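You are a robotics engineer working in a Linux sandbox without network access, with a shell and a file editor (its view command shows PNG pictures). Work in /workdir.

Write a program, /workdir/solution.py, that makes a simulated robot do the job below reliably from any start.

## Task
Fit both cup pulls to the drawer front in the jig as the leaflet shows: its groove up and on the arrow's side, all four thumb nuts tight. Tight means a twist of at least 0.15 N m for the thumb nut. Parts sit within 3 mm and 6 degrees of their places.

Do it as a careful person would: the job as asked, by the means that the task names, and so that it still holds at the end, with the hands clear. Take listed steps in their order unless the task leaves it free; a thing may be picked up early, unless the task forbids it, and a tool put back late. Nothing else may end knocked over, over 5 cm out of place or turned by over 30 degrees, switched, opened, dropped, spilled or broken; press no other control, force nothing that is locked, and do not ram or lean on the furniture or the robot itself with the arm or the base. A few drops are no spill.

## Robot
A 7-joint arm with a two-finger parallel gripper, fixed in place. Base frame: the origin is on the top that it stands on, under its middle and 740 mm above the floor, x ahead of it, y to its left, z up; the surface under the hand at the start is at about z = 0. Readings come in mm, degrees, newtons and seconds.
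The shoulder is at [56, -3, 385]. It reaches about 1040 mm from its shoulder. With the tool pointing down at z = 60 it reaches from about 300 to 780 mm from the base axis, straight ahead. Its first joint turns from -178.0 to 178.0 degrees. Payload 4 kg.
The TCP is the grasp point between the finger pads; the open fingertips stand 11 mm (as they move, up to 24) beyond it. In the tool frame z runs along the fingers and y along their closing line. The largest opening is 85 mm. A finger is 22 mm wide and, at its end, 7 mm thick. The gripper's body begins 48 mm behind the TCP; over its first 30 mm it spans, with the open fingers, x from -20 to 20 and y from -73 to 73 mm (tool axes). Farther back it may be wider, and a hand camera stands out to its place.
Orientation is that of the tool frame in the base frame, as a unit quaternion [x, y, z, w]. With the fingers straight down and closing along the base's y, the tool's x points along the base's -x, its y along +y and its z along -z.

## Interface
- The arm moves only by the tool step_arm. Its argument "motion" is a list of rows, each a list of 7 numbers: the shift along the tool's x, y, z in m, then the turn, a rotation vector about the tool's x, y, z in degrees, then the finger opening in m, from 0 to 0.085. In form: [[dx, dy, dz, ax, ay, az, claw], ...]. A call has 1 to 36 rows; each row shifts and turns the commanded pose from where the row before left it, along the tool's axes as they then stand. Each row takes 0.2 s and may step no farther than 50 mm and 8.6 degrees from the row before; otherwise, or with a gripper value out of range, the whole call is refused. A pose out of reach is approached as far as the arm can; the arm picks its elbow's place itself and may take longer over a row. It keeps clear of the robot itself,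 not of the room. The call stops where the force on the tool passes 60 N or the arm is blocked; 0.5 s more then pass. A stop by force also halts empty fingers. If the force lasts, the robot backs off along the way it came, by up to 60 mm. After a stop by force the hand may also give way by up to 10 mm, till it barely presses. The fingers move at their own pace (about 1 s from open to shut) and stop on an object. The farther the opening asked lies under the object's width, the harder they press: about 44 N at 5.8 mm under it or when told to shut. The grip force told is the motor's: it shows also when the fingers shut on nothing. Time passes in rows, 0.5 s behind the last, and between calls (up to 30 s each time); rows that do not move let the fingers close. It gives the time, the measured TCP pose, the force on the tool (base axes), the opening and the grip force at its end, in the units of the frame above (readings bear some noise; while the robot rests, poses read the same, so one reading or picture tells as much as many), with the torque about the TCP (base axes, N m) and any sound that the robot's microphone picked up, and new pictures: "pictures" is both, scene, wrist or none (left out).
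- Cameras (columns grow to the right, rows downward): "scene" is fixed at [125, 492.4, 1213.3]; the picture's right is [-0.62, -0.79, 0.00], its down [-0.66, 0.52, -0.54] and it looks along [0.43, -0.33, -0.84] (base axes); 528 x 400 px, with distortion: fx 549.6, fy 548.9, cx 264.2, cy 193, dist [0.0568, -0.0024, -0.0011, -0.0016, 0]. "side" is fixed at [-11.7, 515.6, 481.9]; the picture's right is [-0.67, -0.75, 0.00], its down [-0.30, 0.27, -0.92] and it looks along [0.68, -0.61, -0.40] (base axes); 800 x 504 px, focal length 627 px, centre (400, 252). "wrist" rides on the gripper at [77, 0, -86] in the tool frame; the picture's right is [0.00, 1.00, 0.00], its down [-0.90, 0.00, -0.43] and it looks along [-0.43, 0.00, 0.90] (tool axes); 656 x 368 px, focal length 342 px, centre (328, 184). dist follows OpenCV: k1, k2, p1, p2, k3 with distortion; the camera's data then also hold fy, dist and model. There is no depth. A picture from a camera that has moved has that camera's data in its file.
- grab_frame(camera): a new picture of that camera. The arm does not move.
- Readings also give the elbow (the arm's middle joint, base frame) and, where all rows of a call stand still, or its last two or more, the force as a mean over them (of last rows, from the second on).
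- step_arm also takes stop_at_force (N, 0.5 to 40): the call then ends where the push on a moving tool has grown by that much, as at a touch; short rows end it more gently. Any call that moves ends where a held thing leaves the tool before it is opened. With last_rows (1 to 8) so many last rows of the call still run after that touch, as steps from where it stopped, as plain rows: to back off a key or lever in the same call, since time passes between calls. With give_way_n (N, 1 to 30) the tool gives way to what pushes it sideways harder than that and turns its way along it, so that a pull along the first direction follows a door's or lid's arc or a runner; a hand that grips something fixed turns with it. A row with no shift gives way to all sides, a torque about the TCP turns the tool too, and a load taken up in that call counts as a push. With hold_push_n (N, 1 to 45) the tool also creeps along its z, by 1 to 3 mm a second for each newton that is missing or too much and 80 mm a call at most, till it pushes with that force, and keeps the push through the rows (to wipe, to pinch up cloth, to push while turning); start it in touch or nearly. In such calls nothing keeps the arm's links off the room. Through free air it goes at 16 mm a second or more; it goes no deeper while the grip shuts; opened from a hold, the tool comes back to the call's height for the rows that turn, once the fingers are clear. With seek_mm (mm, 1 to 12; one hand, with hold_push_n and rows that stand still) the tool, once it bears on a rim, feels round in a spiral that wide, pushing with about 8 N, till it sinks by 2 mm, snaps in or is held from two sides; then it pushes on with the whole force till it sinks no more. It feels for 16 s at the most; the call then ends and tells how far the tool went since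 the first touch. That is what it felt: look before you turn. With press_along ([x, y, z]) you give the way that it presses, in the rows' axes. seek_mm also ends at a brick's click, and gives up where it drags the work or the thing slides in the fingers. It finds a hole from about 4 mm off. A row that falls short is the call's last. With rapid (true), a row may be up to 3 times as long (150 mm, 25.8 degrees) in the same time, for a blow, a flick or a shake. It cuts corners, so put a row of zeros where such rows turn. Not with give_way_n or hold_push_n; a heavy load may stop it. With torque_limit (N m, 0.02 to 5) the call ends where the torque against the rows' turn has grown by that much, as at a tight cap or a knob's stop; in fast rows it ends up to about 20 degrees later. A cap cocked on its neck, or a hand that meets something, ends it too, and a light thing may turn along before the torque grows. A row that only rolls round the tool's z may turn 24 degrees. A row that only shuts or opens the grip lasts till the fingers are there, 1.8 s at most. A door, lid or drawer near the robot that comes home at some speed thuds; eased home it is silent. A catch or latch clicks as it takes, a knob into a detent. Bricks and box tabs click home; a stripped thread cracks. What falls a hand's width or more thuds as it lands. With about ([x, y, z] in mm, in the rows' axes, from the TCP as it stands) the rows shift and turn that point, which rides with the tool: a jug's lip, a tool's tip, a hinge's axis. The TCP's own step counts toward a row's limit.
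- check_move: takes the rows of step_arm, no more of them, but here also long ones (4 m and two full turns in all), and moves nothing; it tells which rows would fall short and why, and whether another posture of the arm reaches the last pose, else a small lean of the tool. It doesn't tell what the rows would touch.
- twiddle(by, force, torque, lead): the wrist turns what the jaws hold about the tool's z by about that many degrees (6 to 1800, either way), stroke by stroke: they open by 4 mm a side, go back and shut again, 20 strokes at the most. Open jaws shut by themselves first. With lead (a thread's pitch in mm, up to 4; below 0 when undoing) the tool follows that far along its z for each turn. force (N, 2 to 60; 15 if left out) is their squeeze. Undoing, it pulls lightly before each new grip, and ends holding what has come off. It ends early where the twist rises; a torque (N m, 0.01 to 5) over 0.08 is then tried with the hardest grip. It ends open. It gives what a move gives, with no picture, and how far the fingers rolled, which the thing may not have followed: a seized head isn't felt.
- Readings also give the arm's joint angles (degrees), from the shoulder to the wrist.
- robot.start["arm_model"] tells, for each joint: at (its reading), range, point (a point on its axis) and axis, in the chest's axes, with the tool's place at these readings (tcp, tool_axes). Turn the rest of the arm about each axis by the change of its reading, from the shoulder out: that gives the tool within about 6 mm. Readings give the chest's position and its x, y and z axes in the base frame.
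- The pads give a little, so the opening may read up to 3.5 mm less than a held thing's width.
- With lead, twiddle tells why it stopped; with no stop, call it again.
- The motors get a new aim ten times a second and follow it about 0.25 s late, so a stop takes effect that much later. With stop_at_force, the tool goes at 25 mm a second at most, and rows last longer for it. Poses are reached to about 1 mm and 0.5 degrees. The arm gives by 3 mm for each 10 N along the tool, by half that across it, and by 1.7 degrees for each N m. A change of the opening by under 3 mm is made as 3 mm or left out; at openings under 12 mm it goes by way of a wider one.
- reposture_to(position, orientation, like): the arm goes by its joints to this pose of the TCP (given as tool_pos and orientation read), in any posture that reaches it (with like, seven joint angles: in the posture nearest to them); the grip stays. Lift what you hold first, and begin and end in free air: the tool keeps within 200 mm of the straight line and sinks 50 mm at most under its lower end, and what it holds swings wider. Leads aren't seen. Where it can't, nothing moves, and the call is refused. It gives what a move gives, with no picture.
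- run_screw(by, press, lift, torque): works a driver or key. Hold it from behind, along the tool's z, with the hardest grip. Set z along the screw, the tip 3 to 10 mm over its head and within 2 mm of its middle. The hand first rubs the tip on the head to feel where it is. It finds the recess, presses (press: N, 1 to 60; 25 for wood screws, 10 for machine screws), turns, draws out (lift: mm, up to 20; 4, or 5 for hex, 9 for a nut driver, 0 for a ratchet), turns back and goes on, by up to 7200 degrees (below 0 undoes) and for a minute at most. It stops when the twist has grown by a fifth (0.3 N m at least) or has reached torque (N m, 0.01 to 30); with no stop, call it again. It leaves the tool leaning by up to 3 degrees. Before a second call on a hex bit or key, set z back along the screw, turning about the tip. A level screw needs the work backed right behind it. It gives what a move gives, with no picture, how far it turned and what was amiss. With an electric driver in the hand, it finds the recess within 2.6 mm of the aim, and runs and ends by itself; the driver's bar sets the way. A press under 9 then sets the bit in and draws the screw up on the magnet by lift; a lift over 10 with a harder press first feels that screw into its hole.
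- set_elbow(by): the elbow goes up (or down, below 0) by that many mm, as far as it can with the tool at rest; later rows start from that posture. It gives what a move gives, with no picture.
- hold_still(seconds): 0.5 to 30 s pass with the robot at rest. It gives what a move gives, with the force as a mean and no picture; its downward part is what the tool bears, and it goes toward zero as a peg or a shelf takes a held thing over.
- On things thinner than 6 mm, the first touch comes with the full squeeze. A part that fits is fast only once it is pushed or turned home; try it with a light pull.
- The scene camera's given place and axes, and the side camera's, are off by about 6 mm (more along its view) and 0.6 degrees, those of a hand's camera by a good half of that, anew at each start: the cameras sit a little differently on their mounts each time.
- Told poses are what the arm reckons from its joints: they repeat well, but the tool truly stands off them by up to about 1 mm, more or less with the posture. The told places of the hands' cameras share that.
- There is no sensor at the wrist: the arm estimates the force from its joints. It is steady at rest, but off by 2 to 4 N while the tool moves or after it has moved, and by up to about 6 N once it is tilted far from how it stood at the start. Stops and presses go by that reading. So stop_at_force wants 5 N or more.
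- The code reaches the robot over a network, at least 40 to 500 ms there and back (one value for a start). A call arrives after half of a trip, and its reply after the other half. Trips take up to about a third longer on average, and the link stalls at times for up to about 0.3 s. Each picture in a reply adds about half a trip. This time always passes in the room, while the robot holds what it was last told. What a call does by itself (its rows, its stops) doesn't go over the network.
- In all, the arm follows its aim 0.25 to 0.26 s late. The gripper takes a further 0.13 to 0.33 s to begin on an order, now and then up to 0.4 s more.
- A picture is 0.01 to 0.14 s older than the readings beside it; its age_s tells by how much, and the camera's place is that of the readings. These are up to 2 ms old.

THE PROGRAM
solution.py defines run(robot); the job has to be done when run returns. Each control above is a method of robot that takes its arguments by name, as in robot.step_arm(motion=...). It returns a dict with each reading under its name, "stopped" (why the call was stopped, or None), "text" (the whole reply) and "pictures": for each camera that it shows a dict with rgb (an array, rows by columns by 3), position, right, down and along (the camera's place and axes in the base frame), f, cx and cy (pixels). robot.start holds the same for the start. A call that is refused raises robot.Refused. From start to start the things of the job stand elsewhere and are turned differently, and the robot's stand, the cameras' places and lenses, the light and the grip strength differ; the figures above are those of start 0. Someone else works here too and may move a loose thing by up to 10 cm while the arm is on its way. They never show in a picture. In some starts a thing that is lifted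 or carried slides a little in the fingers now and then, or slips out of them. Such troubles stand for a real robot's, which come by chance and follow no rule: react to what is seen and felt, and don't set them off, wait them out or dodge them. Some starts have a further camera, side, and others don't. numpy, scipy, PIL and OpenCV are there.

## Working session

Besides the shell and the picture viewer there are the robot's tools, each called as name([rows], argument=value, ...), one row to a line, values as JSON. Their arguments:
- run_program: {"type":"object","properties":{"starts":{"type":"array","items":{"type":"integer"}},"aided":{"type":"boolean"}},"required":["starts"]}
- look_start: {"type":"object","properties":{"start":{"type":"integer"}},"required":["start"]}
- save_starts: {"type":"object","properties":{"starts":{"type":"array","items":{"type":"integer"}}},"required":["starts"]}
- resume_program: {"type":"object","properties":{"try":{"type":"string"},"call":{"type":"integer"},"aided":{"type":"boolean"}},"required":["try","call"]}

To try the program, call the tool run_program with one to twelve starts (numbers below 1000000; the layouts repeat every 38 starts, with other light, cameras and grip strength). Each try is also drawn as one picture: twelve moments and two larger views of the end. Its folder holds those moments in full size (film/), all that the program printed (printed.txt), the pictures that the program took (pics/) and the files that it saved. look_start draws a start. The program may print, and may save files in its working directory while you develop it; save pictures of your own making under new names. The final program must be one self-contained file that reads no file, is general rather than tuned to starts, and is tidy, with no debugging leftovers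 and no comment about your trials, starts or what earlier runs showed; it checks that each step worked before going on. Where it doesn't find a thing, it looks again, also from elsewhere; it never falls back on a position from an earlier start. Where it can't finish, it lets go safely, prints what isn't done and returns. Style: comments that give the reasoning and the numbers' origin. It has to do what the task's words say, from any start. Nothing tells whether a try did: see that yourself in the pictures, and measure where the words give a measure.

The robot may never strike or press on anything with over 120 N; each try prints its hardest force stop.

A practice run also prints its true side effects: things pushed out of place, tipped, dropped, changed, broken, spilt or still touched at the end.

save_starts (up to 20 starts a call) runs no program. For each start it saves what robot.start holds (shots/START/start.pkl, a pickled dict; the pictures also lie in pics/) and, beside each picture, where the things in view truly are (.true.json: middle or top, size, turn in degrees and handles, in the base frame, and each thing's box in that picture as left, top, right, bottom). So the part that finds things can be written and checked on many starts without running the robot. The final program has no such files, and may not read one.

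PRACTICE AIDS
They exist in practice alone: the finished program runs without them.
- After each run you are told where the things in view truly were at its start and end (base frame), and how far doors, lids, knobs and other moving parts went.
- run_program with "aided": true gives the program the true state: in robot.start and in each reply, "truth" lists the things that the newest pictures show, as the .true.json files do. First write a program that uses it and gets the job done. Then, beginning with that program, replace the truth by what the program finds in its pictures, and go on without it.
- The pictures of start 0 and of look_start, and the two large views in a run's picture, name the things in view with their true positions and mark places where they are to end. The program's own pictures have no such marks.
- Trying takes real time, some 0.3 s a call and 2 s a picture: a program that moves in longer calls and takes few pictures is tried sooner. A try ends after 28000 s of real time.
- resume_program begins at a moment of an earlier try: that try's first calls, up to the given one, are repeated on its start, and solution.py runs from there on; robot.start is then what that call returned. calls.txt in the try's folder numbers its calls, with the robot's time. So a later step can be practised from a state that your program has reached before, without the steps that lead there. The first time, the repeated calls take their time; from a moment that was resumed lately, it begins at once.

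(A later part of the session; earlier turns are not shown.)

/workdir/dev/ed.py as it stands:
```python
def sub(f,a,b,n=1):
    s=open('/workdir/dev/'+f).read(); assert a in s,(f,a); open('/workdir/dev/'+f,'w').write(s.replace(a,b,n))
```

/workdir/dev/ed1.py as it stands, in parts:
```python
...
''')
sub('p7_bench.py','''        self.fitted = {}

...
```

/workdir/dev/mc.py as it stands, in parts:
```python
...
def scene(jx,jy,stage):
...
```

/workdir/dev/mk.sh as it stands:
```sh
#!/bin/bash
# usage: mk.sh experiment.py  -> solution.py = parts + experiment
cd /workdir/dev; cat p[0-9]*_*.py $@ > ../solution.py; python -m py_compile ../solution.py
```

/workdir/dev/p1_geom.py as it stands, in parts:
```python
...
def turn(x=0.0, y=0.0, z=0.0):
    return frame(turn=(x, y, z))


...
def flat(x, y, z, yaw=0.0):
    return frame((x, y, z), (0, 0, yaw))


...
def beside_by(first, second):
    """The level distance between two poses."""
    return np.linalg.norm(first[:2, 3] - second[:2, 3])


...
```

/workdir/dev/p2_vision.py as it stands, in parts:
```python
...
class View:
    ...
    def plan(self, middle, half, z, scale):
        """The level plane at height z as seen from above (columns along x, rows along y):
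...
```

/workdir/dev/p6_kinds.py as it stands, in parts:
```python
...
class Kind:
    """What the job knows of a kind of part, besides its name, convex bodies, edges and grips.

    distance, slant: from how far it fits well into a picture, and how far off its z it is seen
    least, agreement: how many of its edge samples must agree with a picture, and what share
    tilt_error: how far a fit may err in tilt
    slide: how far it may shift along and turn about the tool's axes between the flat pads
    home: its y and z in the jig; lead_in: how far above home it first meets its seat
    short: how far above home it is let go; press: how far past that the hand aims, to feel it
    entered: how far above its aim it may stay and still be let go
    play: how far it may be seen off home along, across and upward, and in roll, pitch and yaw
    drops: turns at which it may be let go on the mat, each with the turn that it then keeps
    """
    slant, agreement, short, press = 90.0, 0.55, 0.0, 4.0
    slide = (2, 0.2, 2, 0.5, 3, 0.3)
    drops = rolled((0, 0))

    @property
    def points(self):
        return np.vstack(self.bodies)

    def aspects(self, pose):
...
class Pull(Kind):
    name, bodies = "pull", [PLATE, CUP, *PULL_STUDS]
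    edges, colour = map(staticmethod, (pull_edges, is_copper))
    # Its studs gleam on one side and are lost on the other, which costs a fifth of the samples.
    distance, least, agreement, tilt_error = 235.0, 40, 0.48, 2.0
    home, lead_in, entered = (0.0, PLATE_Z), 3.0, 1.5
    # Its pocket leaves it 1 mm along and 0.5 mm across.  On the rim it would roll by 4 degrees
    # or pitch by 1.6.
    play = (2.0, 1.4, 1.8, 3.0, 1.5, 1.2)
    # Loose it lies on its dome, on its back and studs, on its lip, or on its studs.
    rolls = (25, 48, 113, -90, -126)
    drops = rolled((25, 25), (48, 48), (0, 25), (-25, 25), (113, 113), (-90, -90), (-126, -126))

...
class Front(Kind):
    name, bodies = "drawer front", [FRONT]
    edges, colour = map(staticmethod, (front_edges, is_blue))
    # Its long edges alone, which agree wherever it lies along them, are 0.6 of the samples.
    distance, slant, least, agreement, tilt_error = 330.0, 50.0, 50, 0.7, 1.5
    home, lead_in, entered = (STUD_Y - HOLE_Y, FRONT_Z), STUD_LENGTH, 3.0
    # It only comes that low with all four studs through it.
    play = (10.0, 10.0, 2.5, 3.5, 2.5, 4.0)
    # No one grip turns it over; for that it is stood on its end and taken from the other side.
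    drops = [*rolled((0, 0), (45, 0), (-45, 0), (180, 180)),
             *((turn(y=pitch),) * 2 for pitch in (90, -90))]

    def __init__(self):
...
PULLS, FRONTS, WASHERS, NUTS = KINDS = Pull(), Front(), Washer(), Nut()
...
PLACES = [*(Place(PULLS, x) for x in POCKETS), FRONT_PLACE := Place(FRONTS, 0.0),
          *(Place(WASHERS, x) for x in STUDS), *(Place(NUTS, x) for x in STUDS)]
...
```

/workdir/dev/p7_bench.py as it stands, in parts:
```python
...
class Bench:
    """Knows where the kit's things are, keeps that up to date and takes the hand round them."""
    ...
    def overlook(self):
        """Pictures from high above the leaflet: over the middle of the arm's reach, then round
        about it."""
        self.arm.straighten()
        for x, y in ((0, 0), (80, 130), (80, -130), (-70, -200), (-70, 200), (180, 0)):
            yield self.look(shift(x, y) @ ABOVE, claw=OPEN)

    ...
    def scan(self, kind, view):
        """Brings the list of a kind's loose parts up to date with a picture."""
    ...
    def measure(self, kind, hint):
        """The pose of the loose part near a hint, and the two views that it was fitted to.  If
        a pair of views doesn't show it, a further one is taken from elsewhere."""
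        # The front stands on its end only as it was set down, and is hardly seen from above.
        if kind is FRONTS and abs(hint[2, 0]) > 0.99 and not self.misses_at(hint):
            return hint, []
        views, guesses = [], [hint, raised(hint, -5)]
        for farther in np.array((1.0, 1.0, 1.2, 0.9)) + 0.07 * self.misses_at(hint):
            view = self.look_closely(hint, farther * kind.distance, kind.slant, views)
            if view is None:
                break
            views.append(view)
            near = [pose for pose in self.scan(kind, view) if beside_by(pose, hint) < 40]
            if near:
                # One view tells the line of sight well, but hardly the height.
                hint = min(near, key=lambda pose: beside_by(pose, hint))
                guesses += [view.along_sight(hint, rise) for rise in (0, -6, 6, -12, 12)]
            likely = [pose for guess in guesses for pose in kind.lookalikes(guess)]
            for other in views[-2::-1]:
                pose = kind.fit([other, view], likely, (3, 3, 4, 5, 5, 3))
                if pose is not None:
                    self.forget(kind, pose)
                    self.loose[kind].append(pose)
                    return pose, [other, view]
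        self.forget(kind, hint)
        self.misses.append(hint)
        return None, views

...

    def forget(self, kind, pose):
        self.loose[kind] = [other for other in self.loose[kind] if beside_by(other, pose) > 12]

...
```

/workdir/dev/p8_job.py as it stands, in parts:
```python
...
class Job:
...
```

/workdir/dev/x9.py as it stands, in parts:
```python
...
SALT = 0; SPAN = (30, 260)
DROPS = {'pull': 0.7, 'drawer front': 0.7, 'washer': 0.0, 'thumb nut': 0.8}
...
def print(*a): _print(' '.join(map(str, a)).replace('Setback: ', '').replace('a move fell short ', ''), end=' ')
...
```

```bash
cd /workdir/dev; cat > /tmp/e.py <<'E'
from ed import sub
f='p6_kinds.py'
sub(f,'''    least, agreement: how''','''    spacing: how near two of them can lie, middle to middle
    least, agreement: how''')
sub(f,'''    slant, agreement, short, press = 90.0, 0.55, 0.0, 4.0''','''    slant, spacing, agreement, short, press = 90.0, 12.0, 0.55, 0.0, 4.0''')
sub(f,'''    distance, least, agreement, tilt_error = 235.0, 40, 0.48, 2.0''','''    least, agreement = 40, 0.48
    distance, spacing, tilt_error = 235.0, 25.0, 2.0''')
sub(f,'''    distance, slant, least, agreement, tilt_error = 330.0, 50.0, 50, 0.7, 1.5''','''    least, agreement = 50, 0.7
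    distance, slant, spacing, tilt_error = 330.0, 50.0, math.inf, 1.5''')
f='p7_bench.py'
sub(f,'''            near = [pose for pose in self.scan(kind, view) if beside_by(pose, hint) < 40]
''','''            near = [pose for pose in self.scan(kind, view)
                    if beside_by(pose, hint) < 30 + kind.spacing]
''')
sub(f,'''                    self.forget(kind, pose)
                    self.loose''','''                    self.forget(kind, pose, kind.spacing)
                    self.loose''')
sub(f,'''    def forget(self, kind, pose):
        self.loose[kind] = [other for other in self.loose[kind] if beside_by(other, pose) > 12]''','''    def forget(self, kind, pose, within=12.0):
        self.loose[kind] = [other for other in self.loose[kind] if beside_by(other, pose) > within]''')
E
PYTHONPATH=.:$PYTHONPATH python /tmp/e.py; cat > x12.py <<'E'

TRIES = 3
def _steps(self):
    for place in PLACES[:3]:
        if place not in self.bench.fitted: yield self.fit_part, place
Job.steps_left = _steps
E
./mk.sh x12.py xl.py; sed -n 70,80p ../runs/030_start1/calls.txt | cut -c1-150; sed -n 70,76p ../runs/031_start1/calls.txt | cut -c1-150
```

```text
70 218.8 s step_arm
71 220.2 s step_arm
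72 221.5 s step_arm
73 224.4 s step_arm
74 226.4 s step_arm
75 228.7 s step_arm
76 231.6 s step_arm
77 235.5 s step_arm
78 239.4 s step_arm
79 245.5 s step_arm
80 252.6 s step_arm
70 221.9 s step_arm
71 224.1 s step_arm
72 227.0 s step_arm
73 230.9 s step_arm
74 234.8 s step_arm
75 242.7 s step_arm
76 252.9 s step_arm
```

resume_program(try="030_start1", call=77, aided=true)

```text
start 1: the program ran to its end; ended at 304 s after 26 calls; force stops 0; side effects: none; picture: runs/032_start1/film.png
truly, at the start (base frame, mm): drawer front middle [650.0, -93.0, 27.0], turned -180.0 degrees; copper cup pull middle [915.0, -40.0, 41.0], turned -180.0 degrees; copper cup pull middle [915.0, 75.0, 41.0], turned -180.0 degrees; thick washer middle [415.0, -60.0, 19.0], turned -180.0 degrees; thick washer middle [355.0, -60.0, 19.0], turned -180.0 degrees; thick washer middle [415.0, -5.0, 19.0], turned -180.0 degrees; thick washer middle [355.0, -5.0, 19.0], turned -180.0 degrees; thumb nut middle [415.0, 65.0, 16.0], turned 180.0 degrees; thumb nut middle [355.0, 65.0, 16.0], turned 180.0 degrees; thumb nut middle [398.0, 141.0, 16.0], turned -94.0 degrees; thumb nut middle [355.0, 125.0, 16.0], turned 180.0 degrees; drawer leaflet middle [688.0, -314.0, 133.0], turned 178.0 degrees
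truly, at the end (base frame, mm): drawer front middle [655.0, -36.0, 38.0], turned 180.0 degrees; copper cup pull middle [726.0, 10.0, 57.0], turned -180.0 degrees; copper cup pull middle [574.0, 10.0, 57.0], turned -180.0 degrees; thick washer middle [415.0, -60.0, 19.0], turned 180.0 degrees; thick washer middle [355.0, -60.0, 19.0], turned 180.0 degrees; thick washer middle [415.0, -5.0, 19.0], turned 180.0 degrees; thick washer middle [355.0, -5.0, 19.0], turned 180.0 degrees; thumb nut middle [415.0, 65.0, 16.0], turned 180.0 degrees; thumb nut middle [355.0, 65.0, 16.0], turned 180.0 degrees; thumb nut middle [398.0, 141.0, 16.0], turned -94.0 degrees; thumb nut middle [355.0, 125.0, 16.0], turned 180.0 degrees; pull jig middle [650.0, 10.0, 32.0], turned -180.0 degrees; drawer project board middle [650.0, 30.0, 19.0], turned -180.0 degrees; drawer leaflet middle [688.0, -314.0, 133.0], turned 178.0 degrees
Setback: the jig isn't to be seen.
Setback: the jig isn't to be seen.
Setback: the jig isn't to be seen.
Stopped: the kit isn't to be made out.
Not done: 2 x pull to fit, 1 x drawer front to fit, 4 x washer to fit, 4 x thumb nut to fit, 4 x thumb nut to tighten.
```

```bash
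cd /workdir/dev; cat >> x12.py <<'E'
def _fj(self):
    view = next(self.overlook())
    t = [t for t in self.arm.reply['truth'] if 'jig' in t['name']][0]
    self.jig = flat(*t['centre'][:2], 0); return view
Bench.find_jig = _fj
E
./mk.sh x12.py xl.py; cd ../runs; grep -il "moved\|someone" */printed.txt | head; grep -h "isn't seen" 0[12]*/printed.txt | cut -c1-100 | sort | uniq -c | sort -rn | head
```

```text
019_start3/printed.txt
024_start22/printed.txt
030_start4/printed.txt
      2 Setback: the washer isn't seen where it was.
      2 Setback: the drawer front at +0 mm along the jig isn't seen to sit right.
      1 Setback: the washer at -43 mm along the jig isn't seen to sit right.
      1 Setback: the thumb nut isn't seen where it was.
      1 Setback: the thumb nut at -43 mm along the jig isn't seen to sit right.
      1 Setback: the pull isn't seen where it was.
      1 (DROP pull). the pull isn't seen where it was. the pull isn't seen where it was. (DROP pull). (DROP 
      1 (DROP pull). the pull isn't seen where it was. (DROP ront). no loose drawer front can be found and t
      1 (DROP pull). the pull isn't seen where it was. (DROP pull). no loose pull can be found and taken. no
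      1 (DROP pull). (DROP pull). the pull isn't seen where it was. (DROP ront). no loose drawer front can b
```

resume_program(try="030_start1", call=77, aided=true)

```text
start 1: the program ran to its end; ended at 491 s after 67 calls; force stops 0; side effects: none; picture: runs/033_start1/film.png
truly, at the start (base frame, mm): drawer front middle [650.0, -93.0, 27.0], turned -180.0 degrees; copper cup pull middle [915.0, -40.0, 41.0], turned -180.0 degrees; copper cup pull middle [915.0, 75.0, 41.0], turned -180.0 degrees; thick washer middle [415.0, -60.0, 19.0], turned -180.0 degrees; thick washer middle [355.0, -60.0, 19.0], turned -180.0 degrees; thick washer middle [415.0, -5.0, 19.0], turned -180.0 degrees; thick washer middle [355.0, -5.0, 19.0], turned -180.0 degrees; thumb nut middle [415.0, 65.0, 16.0], turned 180.0 degrees; thumb nut middle [355.0, 65.0, 16.0], turned 180.0 degrees; thumb nut middle [398.0, 141.0, 16.0], turned -94.0 degrees; thumb nut middle [355.0, 125.0, 16.0], turned 180.0 degrees; drawer leaflet middle [688.0, -314.0, 133.0], turned 178.0 degrees
truly, at the end (base frame, mm): drawer front middle [652.0, 11.0, 63.0], turned 180.0 degrees; copper cup pull middle [726.0, 10.0, 57.0], turned 180.0 degrees; copper cup pull middle [576.0, 10.0, 57.0], turned -180.0 degrees; thick washer middle [415.0, -60.0, 19.0], turned 180.0 degrees; thick washer middle [355.0, -60.0, 19.0], turned -180.0 degrees; thick washer middle [415.0, -5.0, 19.0], turned 180.0 degrees; thick washer middle [355.0, -5.0, 19.0], turned 180.0 degrees; thumb nut middle [415.0, 65.0, 16.0], turned 180.0 degrees; thumb nut middle [355.0, 65.0, 16.0], turned 180.0 degrees; thumb nut middle [398.0, 141.0, 16.0], turned -94.0 degrees; thumb nut middle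 [355.0, 125.0, 16.0], turned 180.0 degrees; pull jig middle [650.0, 10.0, 32.0], turned -180.0 degrees; drawer project board middle [650.0, 30.0, 19.0], turned -180.0 degrees
Setback: the drawer front isn't seen where it was.
Done.
```

```bash
cd /workdir; cat runs/033_start1/trace.txt
```

```text
#9 jig (650.2 10.0 0.2|0.1 0.0 -0.0) mount (2.3 0.7 2.1|0.1 -0.2 -0.0)
#13 survey [2, 0, 4, 4] 2
#15 measure pull (725.4 9.8 54.5|0.2 0.4 -0.3) true 726 10 57 y-180 t0
#15  sits True (0.2 -0.3 -0.1|0.1 0.4 -0.3)
#17 measure pull (575.1 9.5 55.1|0.0 -0.2 0.6) true 574 10 57 y-180 t0
#17  sits True (-0.1 -0.3 0.4|-0.1 -0.3 0.6)
#27 measure front (654.8 -43.4 42.6|0.0 -0.1 61.2) true 655 -36 38 y180 t61
#27  plan ('park', '(-0.0 112.0 43.9|0.0 0.0 45.0)')
#28 SETBACK the drawer front isn't seen where it was
#32 jig (650.0 11.7 0.2|-0.0 0.0 -0.0)
#34 measure front (654.7 -43.2 41.9|0.0 0.1 61.1) true 655 -36 38 y180 t61
#34  plan ('park', '(-0.0 112.0 43.9|0.0 0.0 45.0)')
#38  took lean 29 roll -2 w 16.1 cost 80.75
#46 measure front (650.5 145.0 25.0|-0.4 -0.0 -0.1) true 651 145 17 y180 t0
#50  took lean 0 roll 14 w 58.0 cost 0
#53  seat (0.1 -0.3 0.0|0.0 -0.0 0.0)
#59  rub True
#60  in (1.1 -0.7 1.1|-0.2 -0.1 0.3)
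#65 measure front (651.6 10.6 71.1|-0.3 0.0 -0.2) true 652 11 63 y180 t0
#65  sits True (1.5 -1.0 0.4|-0.2 -0.0 -0.2)
```

View /workdir/runs/033_start1/film.png

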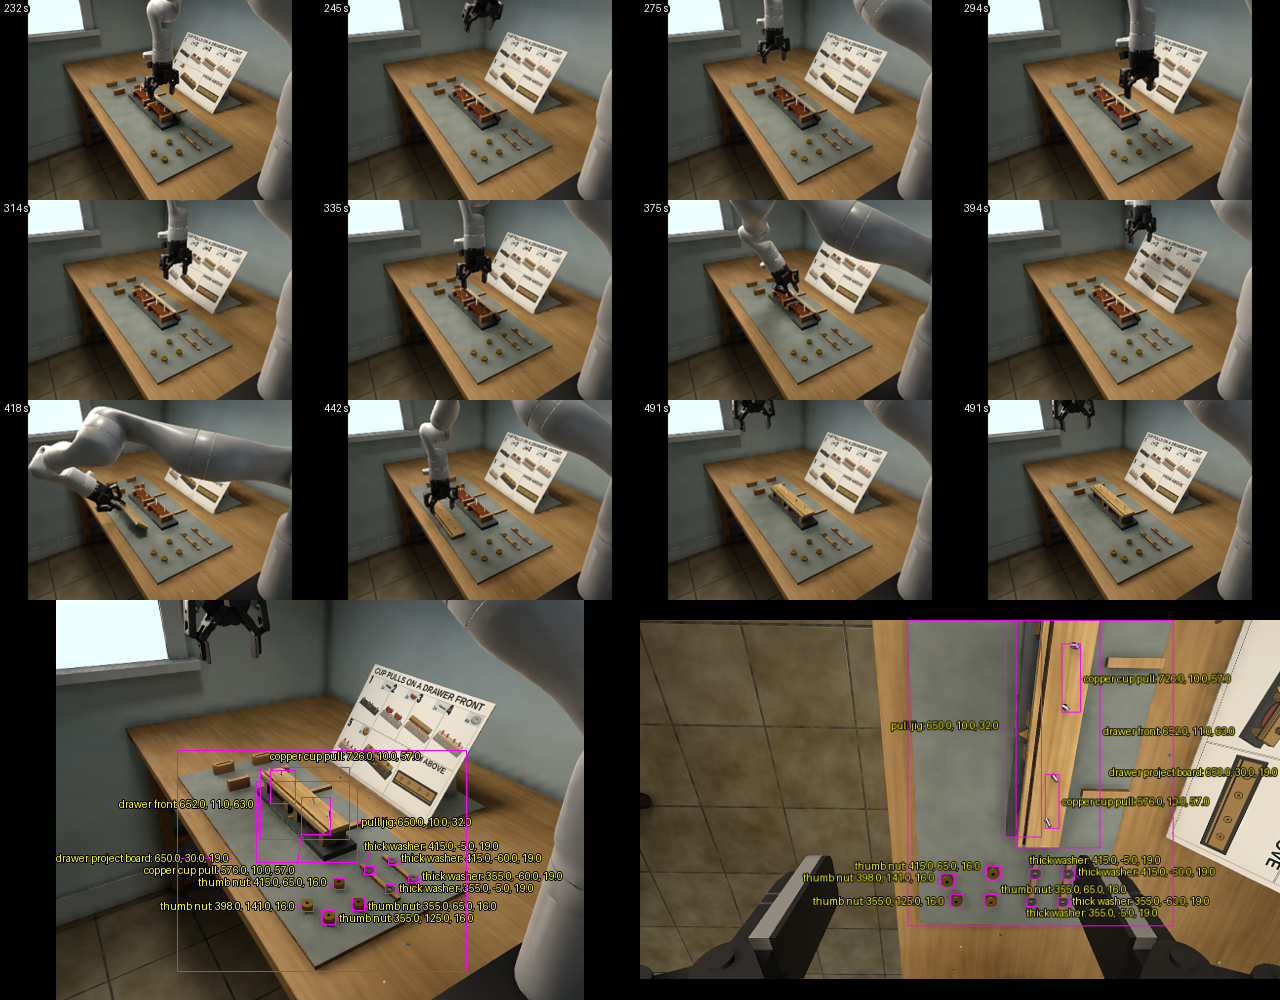

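```bash
cd /workdir/dev; cat > x13.py <<'E'

DROPS.update({'pull': 1.0, 'drawer front': 0.0}); SPAN = (20, 400); TRIES = 4; SALT = 1
def _steps(self):
    for place in PLACES[:2]:
        if place not in self.bench.fitted: yield self.fit_part, place
Job.steps_left = _steps
E
./mk.sh x9.py x13.py xl.py
```

```text
(no output)
```

run_program(starts=[18,20,22,23,33,6,8,11], aided=true)

```text
start 18: the program ran to its end; ended at 234 s after 77 calls; force stops 0; side effects: none; picture: runs/034_start18/film.png
truly, at the start (base frame, mm): drawer front middle [600.0, -193.0, 27.0], turned -180.0 degrees; copper cup pull middle [865.0, -140.0, 41.0], turned -180.0 degrees; copper cup pull middle [865.0, -25.0, 41.0], turned -180.0 degrees; thick washer middle [365.0, -160.0, 19.0], turned -180.0 degrees; thick washer middle [305.0, -160.0, 19.0], turned -180.0 degrees; thick washer middle [365.0, -105.0, 19.0], turned -180.0 degrees; thick washer middle [305.0, -105.0, 19.0], turned -180.0 degrees; thumb nut middle [365.0, -35.0, 16.0], turned 180.0 degrees; thumb nut middle [305.0, -35.0, 16.0], turned 180.0 degrees; thumb nut middle [365.0, 25.0, 16.0], turned 180.0 degrees; thumb nut middle [303.0, 10.0, 16.0], turned -90.0 degrees
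truly, at the end (base frame, mm): drawer front middle [601.0, -199.0, 27.0], turned 177.0 degrees; copper cup pull middle [676.0, -90.0, 57.0], turned 180.0 degrees; copper cup pull middle [525.0, -90.0, 57.0], turned 179.0 degrees; thick washer middle [365.0, -160.0, 19.0], turned 180.0 degrees; thick washer middle [305.0, -160.0, 19.0], turned 180.0 degrees; thick washer middle [365.0, -105.0, 19.0], turned 180.0 degrees; thick washer middle [305.0, -105.0, 19.0], turned 180.0 degrees; thumb nut middle [365.0, -35.0, 16.0], turned 180.0 degrees; thumb nut middle [305.0, -35.0, 16.0], turned 180.0 degrees; thumb nut middle [365.0, 25.0, 16.0], turned 180.0 degrees; thumb nut middle [303.0, 10.0, 16.0], turned -90.0 degrees; pull jig middle [600.0, -90.0, 32.0], turned -180.0 degrees; drawer project board middle [600.0, -70.0, 19.0], turned -180.0 degrees
(DROP pull). (DROP pull). Done.

start 20: the program ran to its end; ended at 221 s after 69 calls; force stops 0; side effects: none; picture: runs/034_start20/film.png
truly, at the start (base frame, mm): drawer front middle [600.0, -143.0, 27.0], turned -180.0 degrees; copper cup pull middle [865.0, -90.0, 41.0], turned -180.0 degrees; copper cup pull middle [865.0, 25.0, 41.0], turned -180.0 degrees; thick washer middle [365.0, -110.0, 19.0], turned -180.0 degrees; thick washer middle [305.0, -110.0, 19.0], turned -180.0 degrees; thick washer middle [365.0, -55.0, 19.0], turned -180.0 degrees; thick washer middle [305.0, -55.0, 19.0], turned -180.0 degrees; thumb nut middle [365.0, 15.0, 16.0], turned 180.0 degrees; thumb nut middle [305.0, 15.0, 16.0], turned 180.0 degrees; thumb nut middle [365.0, 75.0, 16.0], turned 180.0 degrees; thumb nut middle [305.0, 75.0, 16.0], turned 180.0 degrees; drawer leaflet middle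 [677.0, -368.0, 133.0], turned -165.0 degrees
truly, at the end (base frame, mm): drawer front middle [600.0, -143.0, 27.0], turned 180.0 degrees; copper cup pull middle [676.0, -40.0, 57.0], turned 180.0 degrees; copper cup pull middle [524.0, -41.0, 57.0], turned 180.0 degrees; thick washer middle [365.0, -110.0, 19.0], turned 180.0 degrees; thick washer middle [305.0, -110.0, 19.0], turned 180.0 degrees; thick washer middle [365.0, -55.0, 19.0], turned 180.0 degrees; thick washer middle [305.0, -55.0, 19.0], turned 180.0 degrees; thumb nut middle [365.0, 15.0, 16.0], turned 180.0 degrees; thumb nut middle [305.0, 15.0, 16.0], turned 180.0 degrees; thumb nut middle [365.0, 75.0, 16.0], turned 180.0 degrees; thumb nut middle [305.0, 75.0, 16.0], turned 180.0 degrees; pull jig middle [600.0, -40.0, 32.0], turned 180.0 degrees; drawer project board middle [600.0, -20.0, 19.0], turned 180.0 degrees
(DROP pull). Done.

start 22: the program ran to its end; ended at 466 s after 91 calls; force stops 0; side effects: none; picture: runs/034_start22/film.png
truly, at the start (base frame, mm): drawer front middle [650.0, -143.0, 27.0], turned -180.0 degrees; copper cup pull middle [915.0, -90.0, 41.0], turned -180.0 degrees; copper cup pull middle [915.0, 25.0, 41.0], turned -180.0 degrees; thick washer middle [415.0, -110.0, 19.0], turned -180.0 degrees; thick washer middle [355.0, -110.0, 19.0], turned -180.0 degrees; thick washer middle [415.0, -55.0, 19.0], turned -180.0 degrees; thick washer middle [355.0, -55.0, 19.0], turned -180.0 degrees; thumb nut middle [415.0, 15.0, 16.0], turned 180.0 degrees; thumb nut middle [355.0, 15.0, 16.0], turned 180.0 degrees; thumb nut middle [415.0, 75.0, 16.0], turned 180.0 degrees; thumb nut middle [355.0, 75.0, 16.0], turned 180.0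 degrees; pull jig middle [650.0, -40.0, 32.0], turned -180.0 degrees; drawer project board middle [650.0, -20.0, 19.0], turned -180.0 degrees
truly, at the end (base frame, mm): drawer front middle [650.0, -145.0, 27.0], turned 179.0 degrees; copper cup pull middle [724.0, -39.0, 57.0], turned -180.0 degrees; copper cup pull middle [731.0, -101.0, 37.0], turned 177.0 degrees; thick washer middle [415.0, -110.0, 19.0], turned -180.0 degrees; thick washer middle [355.0, -110.0, 19.0], turned -180.0 degrees; thick washer middle [415.0, -55.0, 19.0], turned -180.0 degrees; thick washer middle [355.0, -55.0, 19.0], turned -180.0 degrees; thumb nut middle [415.0, 15.0, 16.0], turned -180.0 degrees; thumb nut middle [355.0, 15.0, 16.0], turned -180.0 degrees; thumb nut middle [415.0, 75.0, 16.0], turned -180.0 degrees; thumb nut middle [355.0, 75.0, 16.0], turned -180.0 degrees
(DROP pull). (DROP pull). the pull isn't seen where it was. the fingers met something on their way to the pull. no loose pull can be found and taken. Stopped: 4 tries have failed. Not done: 1 x pull to fit, 1 x drawer front to fit, 4 x washer to fit, 4 x thumb nut to fit, 4 x thumb nut to tighten.

start 23: the program ran to its end; ended at 228 s after 76 calls; force stops 0; side effects: none; picture: runs/034_start23/film.png
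truly, at the start (base frame, mm): drawer front middle [650.0, -193.0, 27.0], turned -180.0 degrees; copper cup pull middle [915.0, -140.0, 41.0], turned -180.0 degrees; copper cup pull middle [915.0, -25.0, 41.0], turned -180.0 degrees; thick washer middle [415.0, -160.0, 19.0], turned -180.0 degrees; thick washer middle [355.0, -160.0, 19.0], turned -180.0 degrees; thick washer middle [415.0, -105.0, 19.0], turned -180.0 degrees; thick washer middle [355.0, -105.0, 19.0], turned -180.0 degrees; thumb nut middle [415.0, -35.0, 16.0], turned 180.0 degrees; thumb nut middle [355.0, -35.0, 16.0], turned 180.0 degrees; thumb nut middle [428.0, 37.0, 16.0], turned 158.0 degrees; thumb nut middle [355.0, 25.0, 16.0], turned 180.0 degrees; drawer leaflet middle [728.0, -396.0, 133.0], turned -168.0 degrees
truly, at the end (base frame, mm): drawer front middle [650.0, -194.0, 27.0], turned 180.0 degrees; copper cup pull middle [725.0, -90.0, 57.0], turned 180.0 degrees; copper cup pull middle [576.0, -91.0, 57.0], turned 180.0 degrees; thick washer middle [415.0, -160.0, 19.0], turned 180.0 degrees; thick washer middle [355.0, -160.0, 19.0], turned 180.0 degrees; thick washer middle [415.0, -105.0, 19.0], turned 180.0 degrees; thick washer middle [355.0, -105.0, 19.0], turned 180.0 degrees; thumb nut middle [415.0, -35.0, 16.0], turned 180.0 degrees; thumb nut middle [355.0, -35.0, 16.0], turned 180.0 degrees; thumb nut middle [428.0, 37.0, 16.0], turned 158.0 degrees; thumb nut middle [355.0, 25.0, 16.0], turned 180.0 degrees; pull jig middle [650.0, -90.0, 32.0], turned -180.0 degrees; drawer project board middle [650.0, -70.0, 19.0], turned -180.0 degrees
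(DROP pull). Done.

start 33: the program ran to its end; ended at 626 s after 135 calls; force stops 0; side effects: none; picture: runs/034_start33/film.png
truly, at the start (base frame, mm): drawer front middle [600.0, -143.0, 27.0], turned -180.0 degrees; copper cup pull middle [865.0, -90.0, 41.0], turned -180.0 degrees; copper cup pull middle [865.0, 25.0, 41.0], turned -180.0 degrees; thick washer middle [365.0, -110.0, 19.0], turned -180.0 degrees; thick washer middle [305.0, -110.0, 19.0], turned -180.0 degrees; thick washer middle [365.0, -55.0, 19.0], turned -180.0 degrees; thick washer middle [305.0, -55.0, 19.0], turned -180.0 degrees; thumb nut middle [365.0, 15.0, 16.0], turned 180.0 degrees; thumb nut middle [305.0, 15.0, 16.0], turned 180.0 degrees; thumb nut middle [365.0, 75.0, 16.0], turned 180.0 degrees; thumb nut middle [321.0, 93.0, 16.0], turned -119.0 degrees; drawer leaflet middle [517.0, -365.0, 133.0], turned -165.0 degrees; pull jig middle [600.0, -40.0, 32.0], turned -180.0 degrees; drawer project board middle [600.0, -20.0, 19.0], turned -180.0 degrees
truly, at the end (base frame, mm): drawer front middle [600.0, -144.0, 27.0], turned 180.0 degrees; copper cup pull middle [644.0, -119.0, 36.0], turned 180.0 degrees; copper cup pull middle [676.0, -39.0, 57.0], turned -180.0 degrees; thick washer middle [365.0, -110.0, 19.0], turned 180.0 degrees; thick washer middle [305.0, -110.0, 19.0], turned -180.0 degrees; thick washer middle [365.0, -55.0, 19.0], turned -180.0 degrees; thick washer middle [305.0, -55.0, 19.0], turned -180.0 degrees; thumb nut middle [365.0, 15.0, 16.0], turned -180.0 degrees; thumb nut middle [305.0, 15.0, 16.0], turned -180.0 degrees; thumb nut middle [365.0, 75.0, 16.0], turned -180.0 degrees; thumb nut middle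 [321.0, 93.0, 16.0], turned -119.0 degrees
(DROP pull). the pull isn't seen where it was. (DROP pull). no loose pull can be found and taken. no loose pull can be found and taken. no loose pull can be found and taken. Stopped: 4 tries have failed. Not done: 1 x pull to fit, 1 x drawer front to fit, 4 x washer to fit, 4 x thumb nut to fit, 4 x thumb nut to tighten.

start 6: the program ran to its end; ended at 234 s after 80 calls; force stops 0; side effects: none; picture: runs/034_start6/film.png
truly, at the start (base frame, mm): drawer front middle [600.0, -43.0, 27.0], turned -180.0 degrees; copper cup pull middle [865.0, 10.0, 41.0], turned -180.0 degrees; copper cup pull middle [865.0, 125.0, 41.0], turned -180.0 degrees; thick washer middle [365.0, -10.0, 19.0], turned -180.0 degrees; thick washer middle [305.0, -10.0, 19.0], turned -180.0 degrees; thick washer middle [365.0, 45.0, 19.0], turned -180.0 degrees; thick washer middle [305.0, 45.0, 19.0], turned -180.0 degrees; thumb nut middle [365.0, 115.0, 16.0], turned 180.0 degrees; thumb nut middle [305.0, 115.0, 16.0], turned 180.0 degrees; thumb nut middle [357.0, 167.0, 16.0], turned -13.0 degrees; thumb nut middle [305.0, 175.0, 16.0], turned 180.0 degrees; pull jig middle [600.0, 60.0, 32.0], turned -180.0 degrees; drawer project board middle [600.0, 80.0, 19.0], turned -180.0 degrees; drawer leaflet middle [662.0, -225.0, 133.0], turned -177.0 degrees
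truly, at the end (base frame, mm): drawer front middle [600.0, -44.0, 27.0], turned 179.0 degrees; copper cup pull middle [675.0, 60.0, 57.0], turned -180.0 degrees; copper cup pull middle [526.0, 61.0, 57.0], turned 180.0 degrees; thick washer middle [365.0, -10.0, 19.0], turned 180.0 degrees; thick washer middle [305.0, -10.0, 19.0], turned 180.0 degrees; thick washer middle [365.0, 45.0, 19.0], turned 180.0 degrees; thick washer middle [305.0, 45.0, 19.0], turned 180.0 degrees; thumb nut middle [365.0, 115.0, 16.0], turned 180.0 degrees; thumb nut middle [305.0, 115.0, 16.0], turned 180.0 degrees; thumb nut middle [357.0, 167.0, 16.0], turned -13.0 degrees; thumb nut middle [305.0, 175.0, 16.0], turned 180.0 degrees; pull jig middle [600.0, 60.0, 32.0], turned 180.0 degrees; drawer project board middle [600.0, 80.0, 19.0], turned -180.0 degrees
(DROP pull). (DROP pull). Done.

start 8: the program ran to its end; ended at 244 s after 82 calls; force stops 0; side effects: none; picture: runs/034_start8/film.png
truly, at the start (base frame, mm): drawer front middle [650.0, -193.0, 27.0], turned -180.0 degrees; copper cup pull middle [915.0, -140.0, 41.0], turned -180.0 degrees; copper cup pull middle [915.0, -25.0, 41.0], turned -180.0 degrees; thick washer middle [415.0, -160.0, 19.0], turned -180.0 degrees; thick washer middle [355.0, -160.0, 19.0], turned -180.0 degrees; thick washer middle [415.0, -105.0, 19.0], turned -180.0 degrees; thick washer middle [355.0, -105.0, 19.0], turned -180.0 degrees; thumb nut middle [415.0, -35.0, 16.0], turned 180.0 degrees; thumb nut middle [355.0, -35.0, 16.0], turned 180.0 degrees; thumb nut middle [415.0, 25.0, 16.0], turned 180.0 degrees; thumb nut middle [355.0, 25.0, 16.0], turned 180.0 degrees; drawer leaflet middle [634.0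, -380.0, 133.0], turned -171.0 degrees
truly, at the end (base frame, mm): drawer front middle [650.0, -194.0, 27.0], turned 179.0 degrees; copper cup pull middle [725.0, -90.0, 57.0], turned -180.0 degrees; copper cup pull middle [575.0, -90.0, 57.0], turned 180.0 degrees; thick washer middle [415.0, -160.0, 19.0], turned 180.0 degrees; thick washer middle [355.0, -160.0, 19.0], turned -180.0 degrees; thick washer middle [415.0, -105.0, 19.0], turned 180.0 degrees; thick washer middle [355.0, -105.0, 19.0], turned -180.0 degrees; thumb nut middle [415.0, -35.0, 16.0], turned -180.0 degrees; thumb nut middle [355.0, -35.0, 16.0], turned -180.0 degrees; thumb nut middle [415.0, 25.0, 16.0], turned -180.0 degrees; thumb nut middle [355.0, 25.0, 16.0], turned -180.0 degrees; pull jig middle [650.0, -90.0, 32.0], turned 180.0 degrees; drawer project board middle [650.0, -70.0, 19.0], turned -180.0 degrees
(DROP pull). (DROP pull). Done.

start 11: the program ran to its end; ended at 282 s after 84 calls; force stops 0; side effects: none; picture: runs/034_start11/film.png
truly, at the start (base frame, mm): drawer front middle [650.0, -193.0, 27.0], turned -180.0 degrees; copper cup pull middle [915.0, -140.0, 41.0], turned -180.0 degrees; copper cup pull middle [915.0, -25.0, 41.0], turned -180.0 degrees; thick washer middle [415.0, -160.0, 19.0], turned -180.0 degrees; thick washer middle [355.0, -160.0, 19.0], turned -180.0 degrees; thick washer middle [415.0, -105.0, 19.0], turned -180.0 degrees; thick washer middle [355.0, -105.0, 19.0], turned -180.0 degrees; thumb nut middle [428.0, -44.0, 16.0], turned -107.0 degrees; thumb nut middle [355.0, -35.0, 16.0], turned 180.0 degrees; thumb nut middle [415.0, 25.0, 16.0], turned 180.0 degrees; thumb nut middle [367.0,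 29.0, 16.0], turned -78.0 degrees; drawer leaflet middle [695.0, -416.0, 133.0], turned -163.0 degrees
truly, at the end (base frame, mm): drawer front middle [650.0, -193.0, 27.0], turned -180.0 degrees; copper cup pull middle [725.0, -90.0, 57.0], turned 180.0 degrees; copper cup pull middle [576.0, -90.0, 57.0], turned 180.0 degrees; thick washer middle [415.0, -160.0, 19.0], turned -180.0 degrees; thick washer middle [355.0, -160.0, 19.0], turned -180.0 degrees; thick washer middle [415.0, -105.0, 19.0], turned -180.0 degrees; thick washer middle [355.0, -105.0, 19.0], turned -180.0 degrees; thumb nut middle [428.0, -44.0, 16.0], turned -107.0 degrees; thumb nut middle [355.0, -35.0, 16.0], turned -180.0 degrees; thumb nut middle [415.0, 25.0, 16.0], turned -180.0 degrees; thumb nut middle [367.0, 29.0, 16.0], turned -78.0 degrees; pull jig middle [650.0, -90.0, 32.0], turned -180.0 degrees; drawer project board middle [650.0, -70.0, 19.0], turned -180.0 degrees
(DROP pull). (DROP pull). Done.
```

```bash
cd /workdir/runs; for s in 22 33; do echo == $s; sed -n '/DROP/,$p' 034_start$s/trace.txt; done; for s in 18 6 8 11; do echo == $s;  grep -A3 DROP 034_start$s/trace.txt | grep measure; done
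```

```text
== 22
#22 SETBACK a move fell short (DROP pull)
#25 jig (649.7 -39.9 0.3|-0.1 0.0 -0.0)
#27 measure pull (749.7 -100.8 44.9|-7.8 -0.1 17.3) true 750 -102 47 y172 t18
#31  took lean 17 roll 89 w 68.4 cost 40
#35  seat (-0.0 -0.5 0.3|0.2 0.0 -0.0)
#38  in (0.9 -0.5 0.8|0.1 -0.3 -0.1)
#43 measure pull (724.6 -40.3 54.4|-0.1 0.0 0.0) true 725 -40 57 y180 t0
#43  sits True (-0.2 -0.4 -0.3|-0.1 0.0 0.0)
#45 measure pull (914.8 25.3 40.5|-0.5 0.3 0.3) true 915 25 41 y-180 t0
#49  took lean 25 roll 2 w 42.0 cost 0
#52 SETBACK a move fell short (DROP pull)
#54 jig (649.7 -39.9 0.3|-0.1 0.0 -0.0)
#57 measure pull (729.9 -83.8 38.2|-175.3 5.4 100.1) true 731 -91 42 y-175 t81
#57  plan ('park', '(-110.0 112.0 31.9|-180.0 0.0 113.0)')
#58 SETBACK the pull isn't seen where it was
#61 jig (649.7 -39.9 0.3|-0.1 0.0 -0.0)
#65 measure pull (730.1 -84.8 40.2|-175.4 5.6 99.3) true 731 -91 42 y-175 t81
#65  plan ('park', '(-110.0 112.0 31.9|-180.0 0.0 113.0)')
#68 SETBACK the fingers met something on their way to the pull
#71 jig (649.7 -39.9 0.3|-0.1 0.0 -0.0)
#73 measure pull (730.1 -98.4 32.3|-3.3 0.3 69.3) true 731 -101 37 y177 t67
#73  plan None
#75 measure pull (730.3 -98.5 33.5|-3.9 -0.0 69.4) true 731 -101 37 y177 t67
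#75  plan None
#89 SETBACK no loose pull can be found and taken
#89 SETBACK 4 tries have failed
== 33
#24 SETBACK a move fell short (DROP pull)
#27 jig (600.3 -39.4 -0.8|0.0 0.0 -0.0)
#30 measure pull (677.6 -82.2 40.4|-4.8 8.3 77.6) true 678 -85 43 y175 t77
#31 SETBACK the pull isn't seen where it was
#34 jig (600.3 -39.4 -0.8|0.0 0.0 -0.0)
#36 measure pull (865.2 26.2 37.9|0.1 -0.5 -0.7) true 865 25 41 y-180 t0
#40  took lean 15 roll 2 w 4.3 cost 150
#42  SLID (-0.6 -0.2 1.2|-0.2 -0.7 -0.1)
#44  seat (-0.0 0.0 -0.5|0.0 0.0 -0.0)
#47  in (0.6 0.3 0.5|-0.0 -0.1 0.0)
#52 measure pull (675.4 -38.8 53.7|0.1 0.6 -0.3) true 676 -39 57 y-180 t0
#52  sits True (0.1 0.5 -0.0|0.1 0.6 -0.3)
#54 measure pull (676.7 -98.3 34.5|1.5 0.7 62.3) true 677 -101 38 y-179 t64
#54  plan ('park', '(-110.0 112.0 32.0|0.0 0.0 25.0)')
#58  took lean 2 roll 78 w 68.6 cost 62
#61 SETBACK a move fell short (DROP pull)
#63 jig (600.3 -39.4 -0.8|0.0 0.0 -0.0)
#67 measure pull None hint (631.8 -47.4 37.2|0.0 0.0 0.0)
#69 measure pull (644.1 -118.3 38.6|-0.4 -1.8 -167.5) true 644 -119 36 y180 t170
#69  plan None
#81 measure pull None hint (650.3 -121.0 47.5|179.2 2.1 -15.2)
#87 SETBACK no loose pull can be found and taken
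#89 jig (600.3 -39.4 -0.8|0.0 0.0 -0.0)
#100 measure pull None hint (643.9 -117.7 37.8|-179.1 0.3 -4.2)
#111 measure pull None hint (638.4 -130.8 36.1|-171.4 9.0 8.1)
#113 SETBACK no loose pull can be found and taken
#115 jig (600.3 -39.4 -0.8|0.0 0.0 -0.0)
#121 measure pull None hint (642.3 -120.1 37.9|179.3 0.5 -12.6)
#133 SETBACK no loose pull can be found and taken
#133 SETBACK 4 tries have failed
== 18
#27 measure pull (858.6 -148.5 36.1|2.1 19.8 16.5) true 859 -150 37 y-178 t26
#58 measure pull (631.5 -156.2 33.4|-1.7 -0.4 47.2) true 631 -159 34 y178 t48
== 6
#27 measure pull (676.4 0.5 36.6|-0.7 0.3 -8.2) true 676 2 40 y179 t8
#58 measure pull (781.4 73.4 38.1|-3.8 28.3 9.4) true 783 74 41 y176 t30
== 8
#27 measure pull (776.7 -149.9 37.6|-2.0 0.2 -6.9) true 776 -150 40 y178 t7
#60 measure pull None hint (781.7 -93.3 38.8|0.0 0.0 0.0)
#62 measure pull (838.9 -92.2 34.7|1.6 18.9 18.6) true 840 -93 36 y-178 t26
== 11
#26 measure pull (916.7 -140.7 39.9|-1.6 -1.6 -0.4) true 916 -141 43 y178 t2
#62 measure pull None hint (744.4 -108.2 37.5|0.0 0.0 0.0)
#64 measure pull (828.1 -55.8 31.4|-67.7 -0.2 10.0) true 827 -57 35 y113 t9
```

```bash
cd /workdir/runs; for d in 02[2-5]_* 034_*; do [ -f $d/trace.txt ] && awk -v d=$d '/^#9 jig/{gsub(/[(|)]/," ");jx=$3;jy=$4} /measure pull \(/{gsub(/[(|)]/," "); r=$9<0?-$9:$9; p=$8<0?-$8:$8; if ((r>4||p>4)&&($5-jy<100)) printf "%s (%.0f,%.0f,%.1f,%.0f,%.0f,%.0f),\n",d,$4-jx,$5-jy,$6,$7,$8,$9}' $d/trace.txt; done | uniq
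```

```text
024_start17 (254,-73,35.0,-16,24,16),
024_start18 (92,-63,36.9,-6,5,43),
024_start20 (205,-102,27.1,-10,2,113),
024_start20 (205,-102,26.4,-10,1,113),
024_start20 (91,94,26.0,-2,-1,-132),
024_start20 (91,94,25.9,-2,-1,-132),
024_start20 (91,94,26.3,-2,-1,-132),
024_start20 (91,94,26.5,-2,-1,-132),
024_start21 (76,-59,34.8,1,1,62),
024_start22 (256,36,34.2,-14,20,16),
024_start22 (-10,90,30.3,-33,3,29),
024_start23 (78,-61,44.9,-5,-1,18),
024_start33 (165,-63,43.4,2,-3,14),
024_start34 (244,-94,34.0,-52,21,13),
024_start34 (173,-79,34.9,-50,4,-6),
024_start34 (172,-79,35.8,-50,5,-6),
034_start11 (177,34,31.4,-68,-0,10),
034_start18 (258,-59,36.1,2,20,16),
034_start18 (31,-67,33.4,-2,-0,47),
034_start20 (249,35,41.5,-18,34,4),
034_start22 (100,-61,44.9,-8,-0,17),
034_start22 (80,-44,38.2,-175,5,100),
034_start22 (80,-45,40.2,-175,6,99),
034_start22 (80,-59,32.3,-3,0,69),
034_start22 (81,-59,33.5,-4,-0,69),
034_start23 (55,-60,34.8,4,2,60),
034_start33 (77,-43,40.4,-5,8,78),
034_start33 (76,-59,34.5,2,1,62),
034_start33 (44,-79,38.6,-0,-2,-168),
034_start6 (76,-59,36.6,-1,0,-8),
034_start6 (181,14,38.1,-4,28,9),
034_start8 (126,-60,37.6,-2,0,-7),
034_start8 (189,-2,34.7,2,19,19),
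```

```bash
cd /workdir/dev; cat > mc3.py <<'E'
"""planner coverage on seen pull drops, jittered"""
from mc import *
P=[(92,-63,36.9,-6,5,43),(76,-59,34.8,1,1,62),(78,-61,44.9,-5,-1,18),(31,-67,33.4,-2,0,47),(80,-44,38.2,-175,5,100),(80,-59,32.3,-3,0,69),(77,-43,40.4,-5,8,78),(44,-79,38.6,0,-2,-168),(76,-59,36.6,-1,0,-8),(60,-59,32.3,-3,0,80),
(254,-73,35.0,-16,24,16),(205,-102,27.1,-10,2,113),(256,36,34.2,-14,20,16),(165,-63,43.4,2,-3,14),(244,-94,34.0,-52,21,13),(173,-79,34.9,-50,4,-6),(177,34,31.4,-68,0,10),(249,35,41.5,-18,34,4),(181,14,38.1,-4,28,9),(189,-2,34.7,2,19,19),(91,70,26,-2,-1,-132),(60,66,26,-2,-1,-90),(60,58,27,0,0,113)]
rng=np.random.default_rng(0); tot=0
for k,(x,y,z,a,b,c) in enumerate(P):
    out=[]; t=time.time()
    for n in range(6):
        jx,jy=rng.choice([600,650]),rng.choice([-90,-40,10,60]); stage=n%2
        if stage==0 and y>0 and x>150: stage=1
        jig,room=scene(jx,jy,stage)
        pose=jig@flat(x+(rng.uniform(-60,20) if k<10 else 0),y+rng.normal(0,.5),z+rng.normal(0,.5),a)@turn(y=b)@turn(x=c+rng.normal(0,1.5))
        w=room.plan(PULLS,pose,PLACES[stage].pose(jig)); tot+=w is not None
        out.append('----' if w is None else '%s%d'%('L' if w[3] else 'p',w[1].width))
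    print((x,y,z,a,b,c),*out,'%.0fs'%((time.time()-t)/6),flush=True)
print(tot/len(P)/6,len(PULLS.grips))
E
python mc3.py
```

```text
(92, -63, 36.9, -6, 5, 43) L69 L69 L69 L5 L69 L5 0s
(76, -59, 34.8, 1, 1, 62) p69 ---- p69 p69 L69 p69 12s
(78, -61, 44.9, -5, -1, 18) L69 L69 L69 L69 L69 L69 0s
(31, -67, 33.4, -2, 0, 47) L69 L69 L69 L69 L69 L69 0s
(80, -44, 38.2, -175, 5, 100) p25 ---- p25 p25 ---- p25 31s
(80, -59, 32.3, -3, 0, 69) p25 ---- p25 ---- ---- ---- 29s
(77, -43, 40.4, -5, 8, 78) L5 L69 L69 L5 L5 L69 0s
Still running in the background as job /tmp/bash_jobs.1000/92d002b58d3b (pid 9840).
```

```bash
cat /tmp/bash_jobs.1000/92d002b58d3b/stdout; uptime
```

```text
(92, -63, 36.9, -6, 5, 43) L69 L69 L69 L5 L69 L5 0s
(76, -59, 34.8, 1, 1, 62) p69 ---- p69 p69 L69 p69 12s
(78, -61, 44.9, -5, -1, 18) L69 L69 L69 L69 L69 L69 0s
(31, -67, 33.4, -2, 0, 47) L69 L69 L69 L69 L69 L69 0s
(80, -44, 38.2, -175, 5, 100) p25 ---- p25 p25 ---- p25 31s
(80, -59, 32.3, -3, 0, 69) p25 ---- p25 ---- ---- ---- 29s
(77, -43, 40.4, -5, 8, 78) L5 L69 L69 L5 L5 L69 0s
(44, -79, 38.6, 0, -2, -168) ---- ---- ---- ---- ---- ---- 41s
(76, -59, 36.6, -1, 0, -8) L69 L69 L69 L69 L69 L69 0s
(60, -59, 32.3, -3, 0, 80) p25 ---- ---- ---- ---- ---- 38s
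(254, -73, 35.0, -16, 24, 16) L5 L5 L5 L42 L42 L42 0s
(205, -102, 27.1, -10, 2, 113) p25 p25 p25 p25 p25 p25 7s
(256, 36, 34.2, -14, 20, 16) L42 L42 L42 L5 L5 L5 0s
(165, -63, 43.4, 2, -3, 14) L42 L42 L42 L42 L42 L42 0s
(244, -94, 34.0, -52, 21, 13) L42 L5 L5 L5 L42 L5 0s
(173, -79, 34.9, -50, 4, -6) L69 L69 L69 L69 L69 L69 0s
(177, 34, 31.4, -68, 0, 10) L69 L69 L69 L69 L69 L69 0s
(249, 35, 41.5, -18, 34, 4) L5 ---- ---- ---- ---- ---- 37s
(181, 14, 38.1, -4, 28, 9) L42 L42 L5 L42 L42 L5 0s
(189, -2, 34.7, 2, 19, 19) L42 L42 L5 L42 L42 L42 0s
 00:38:03 up  9:08,  0 users,  load average: 1.00, 1.02, 1.25
```

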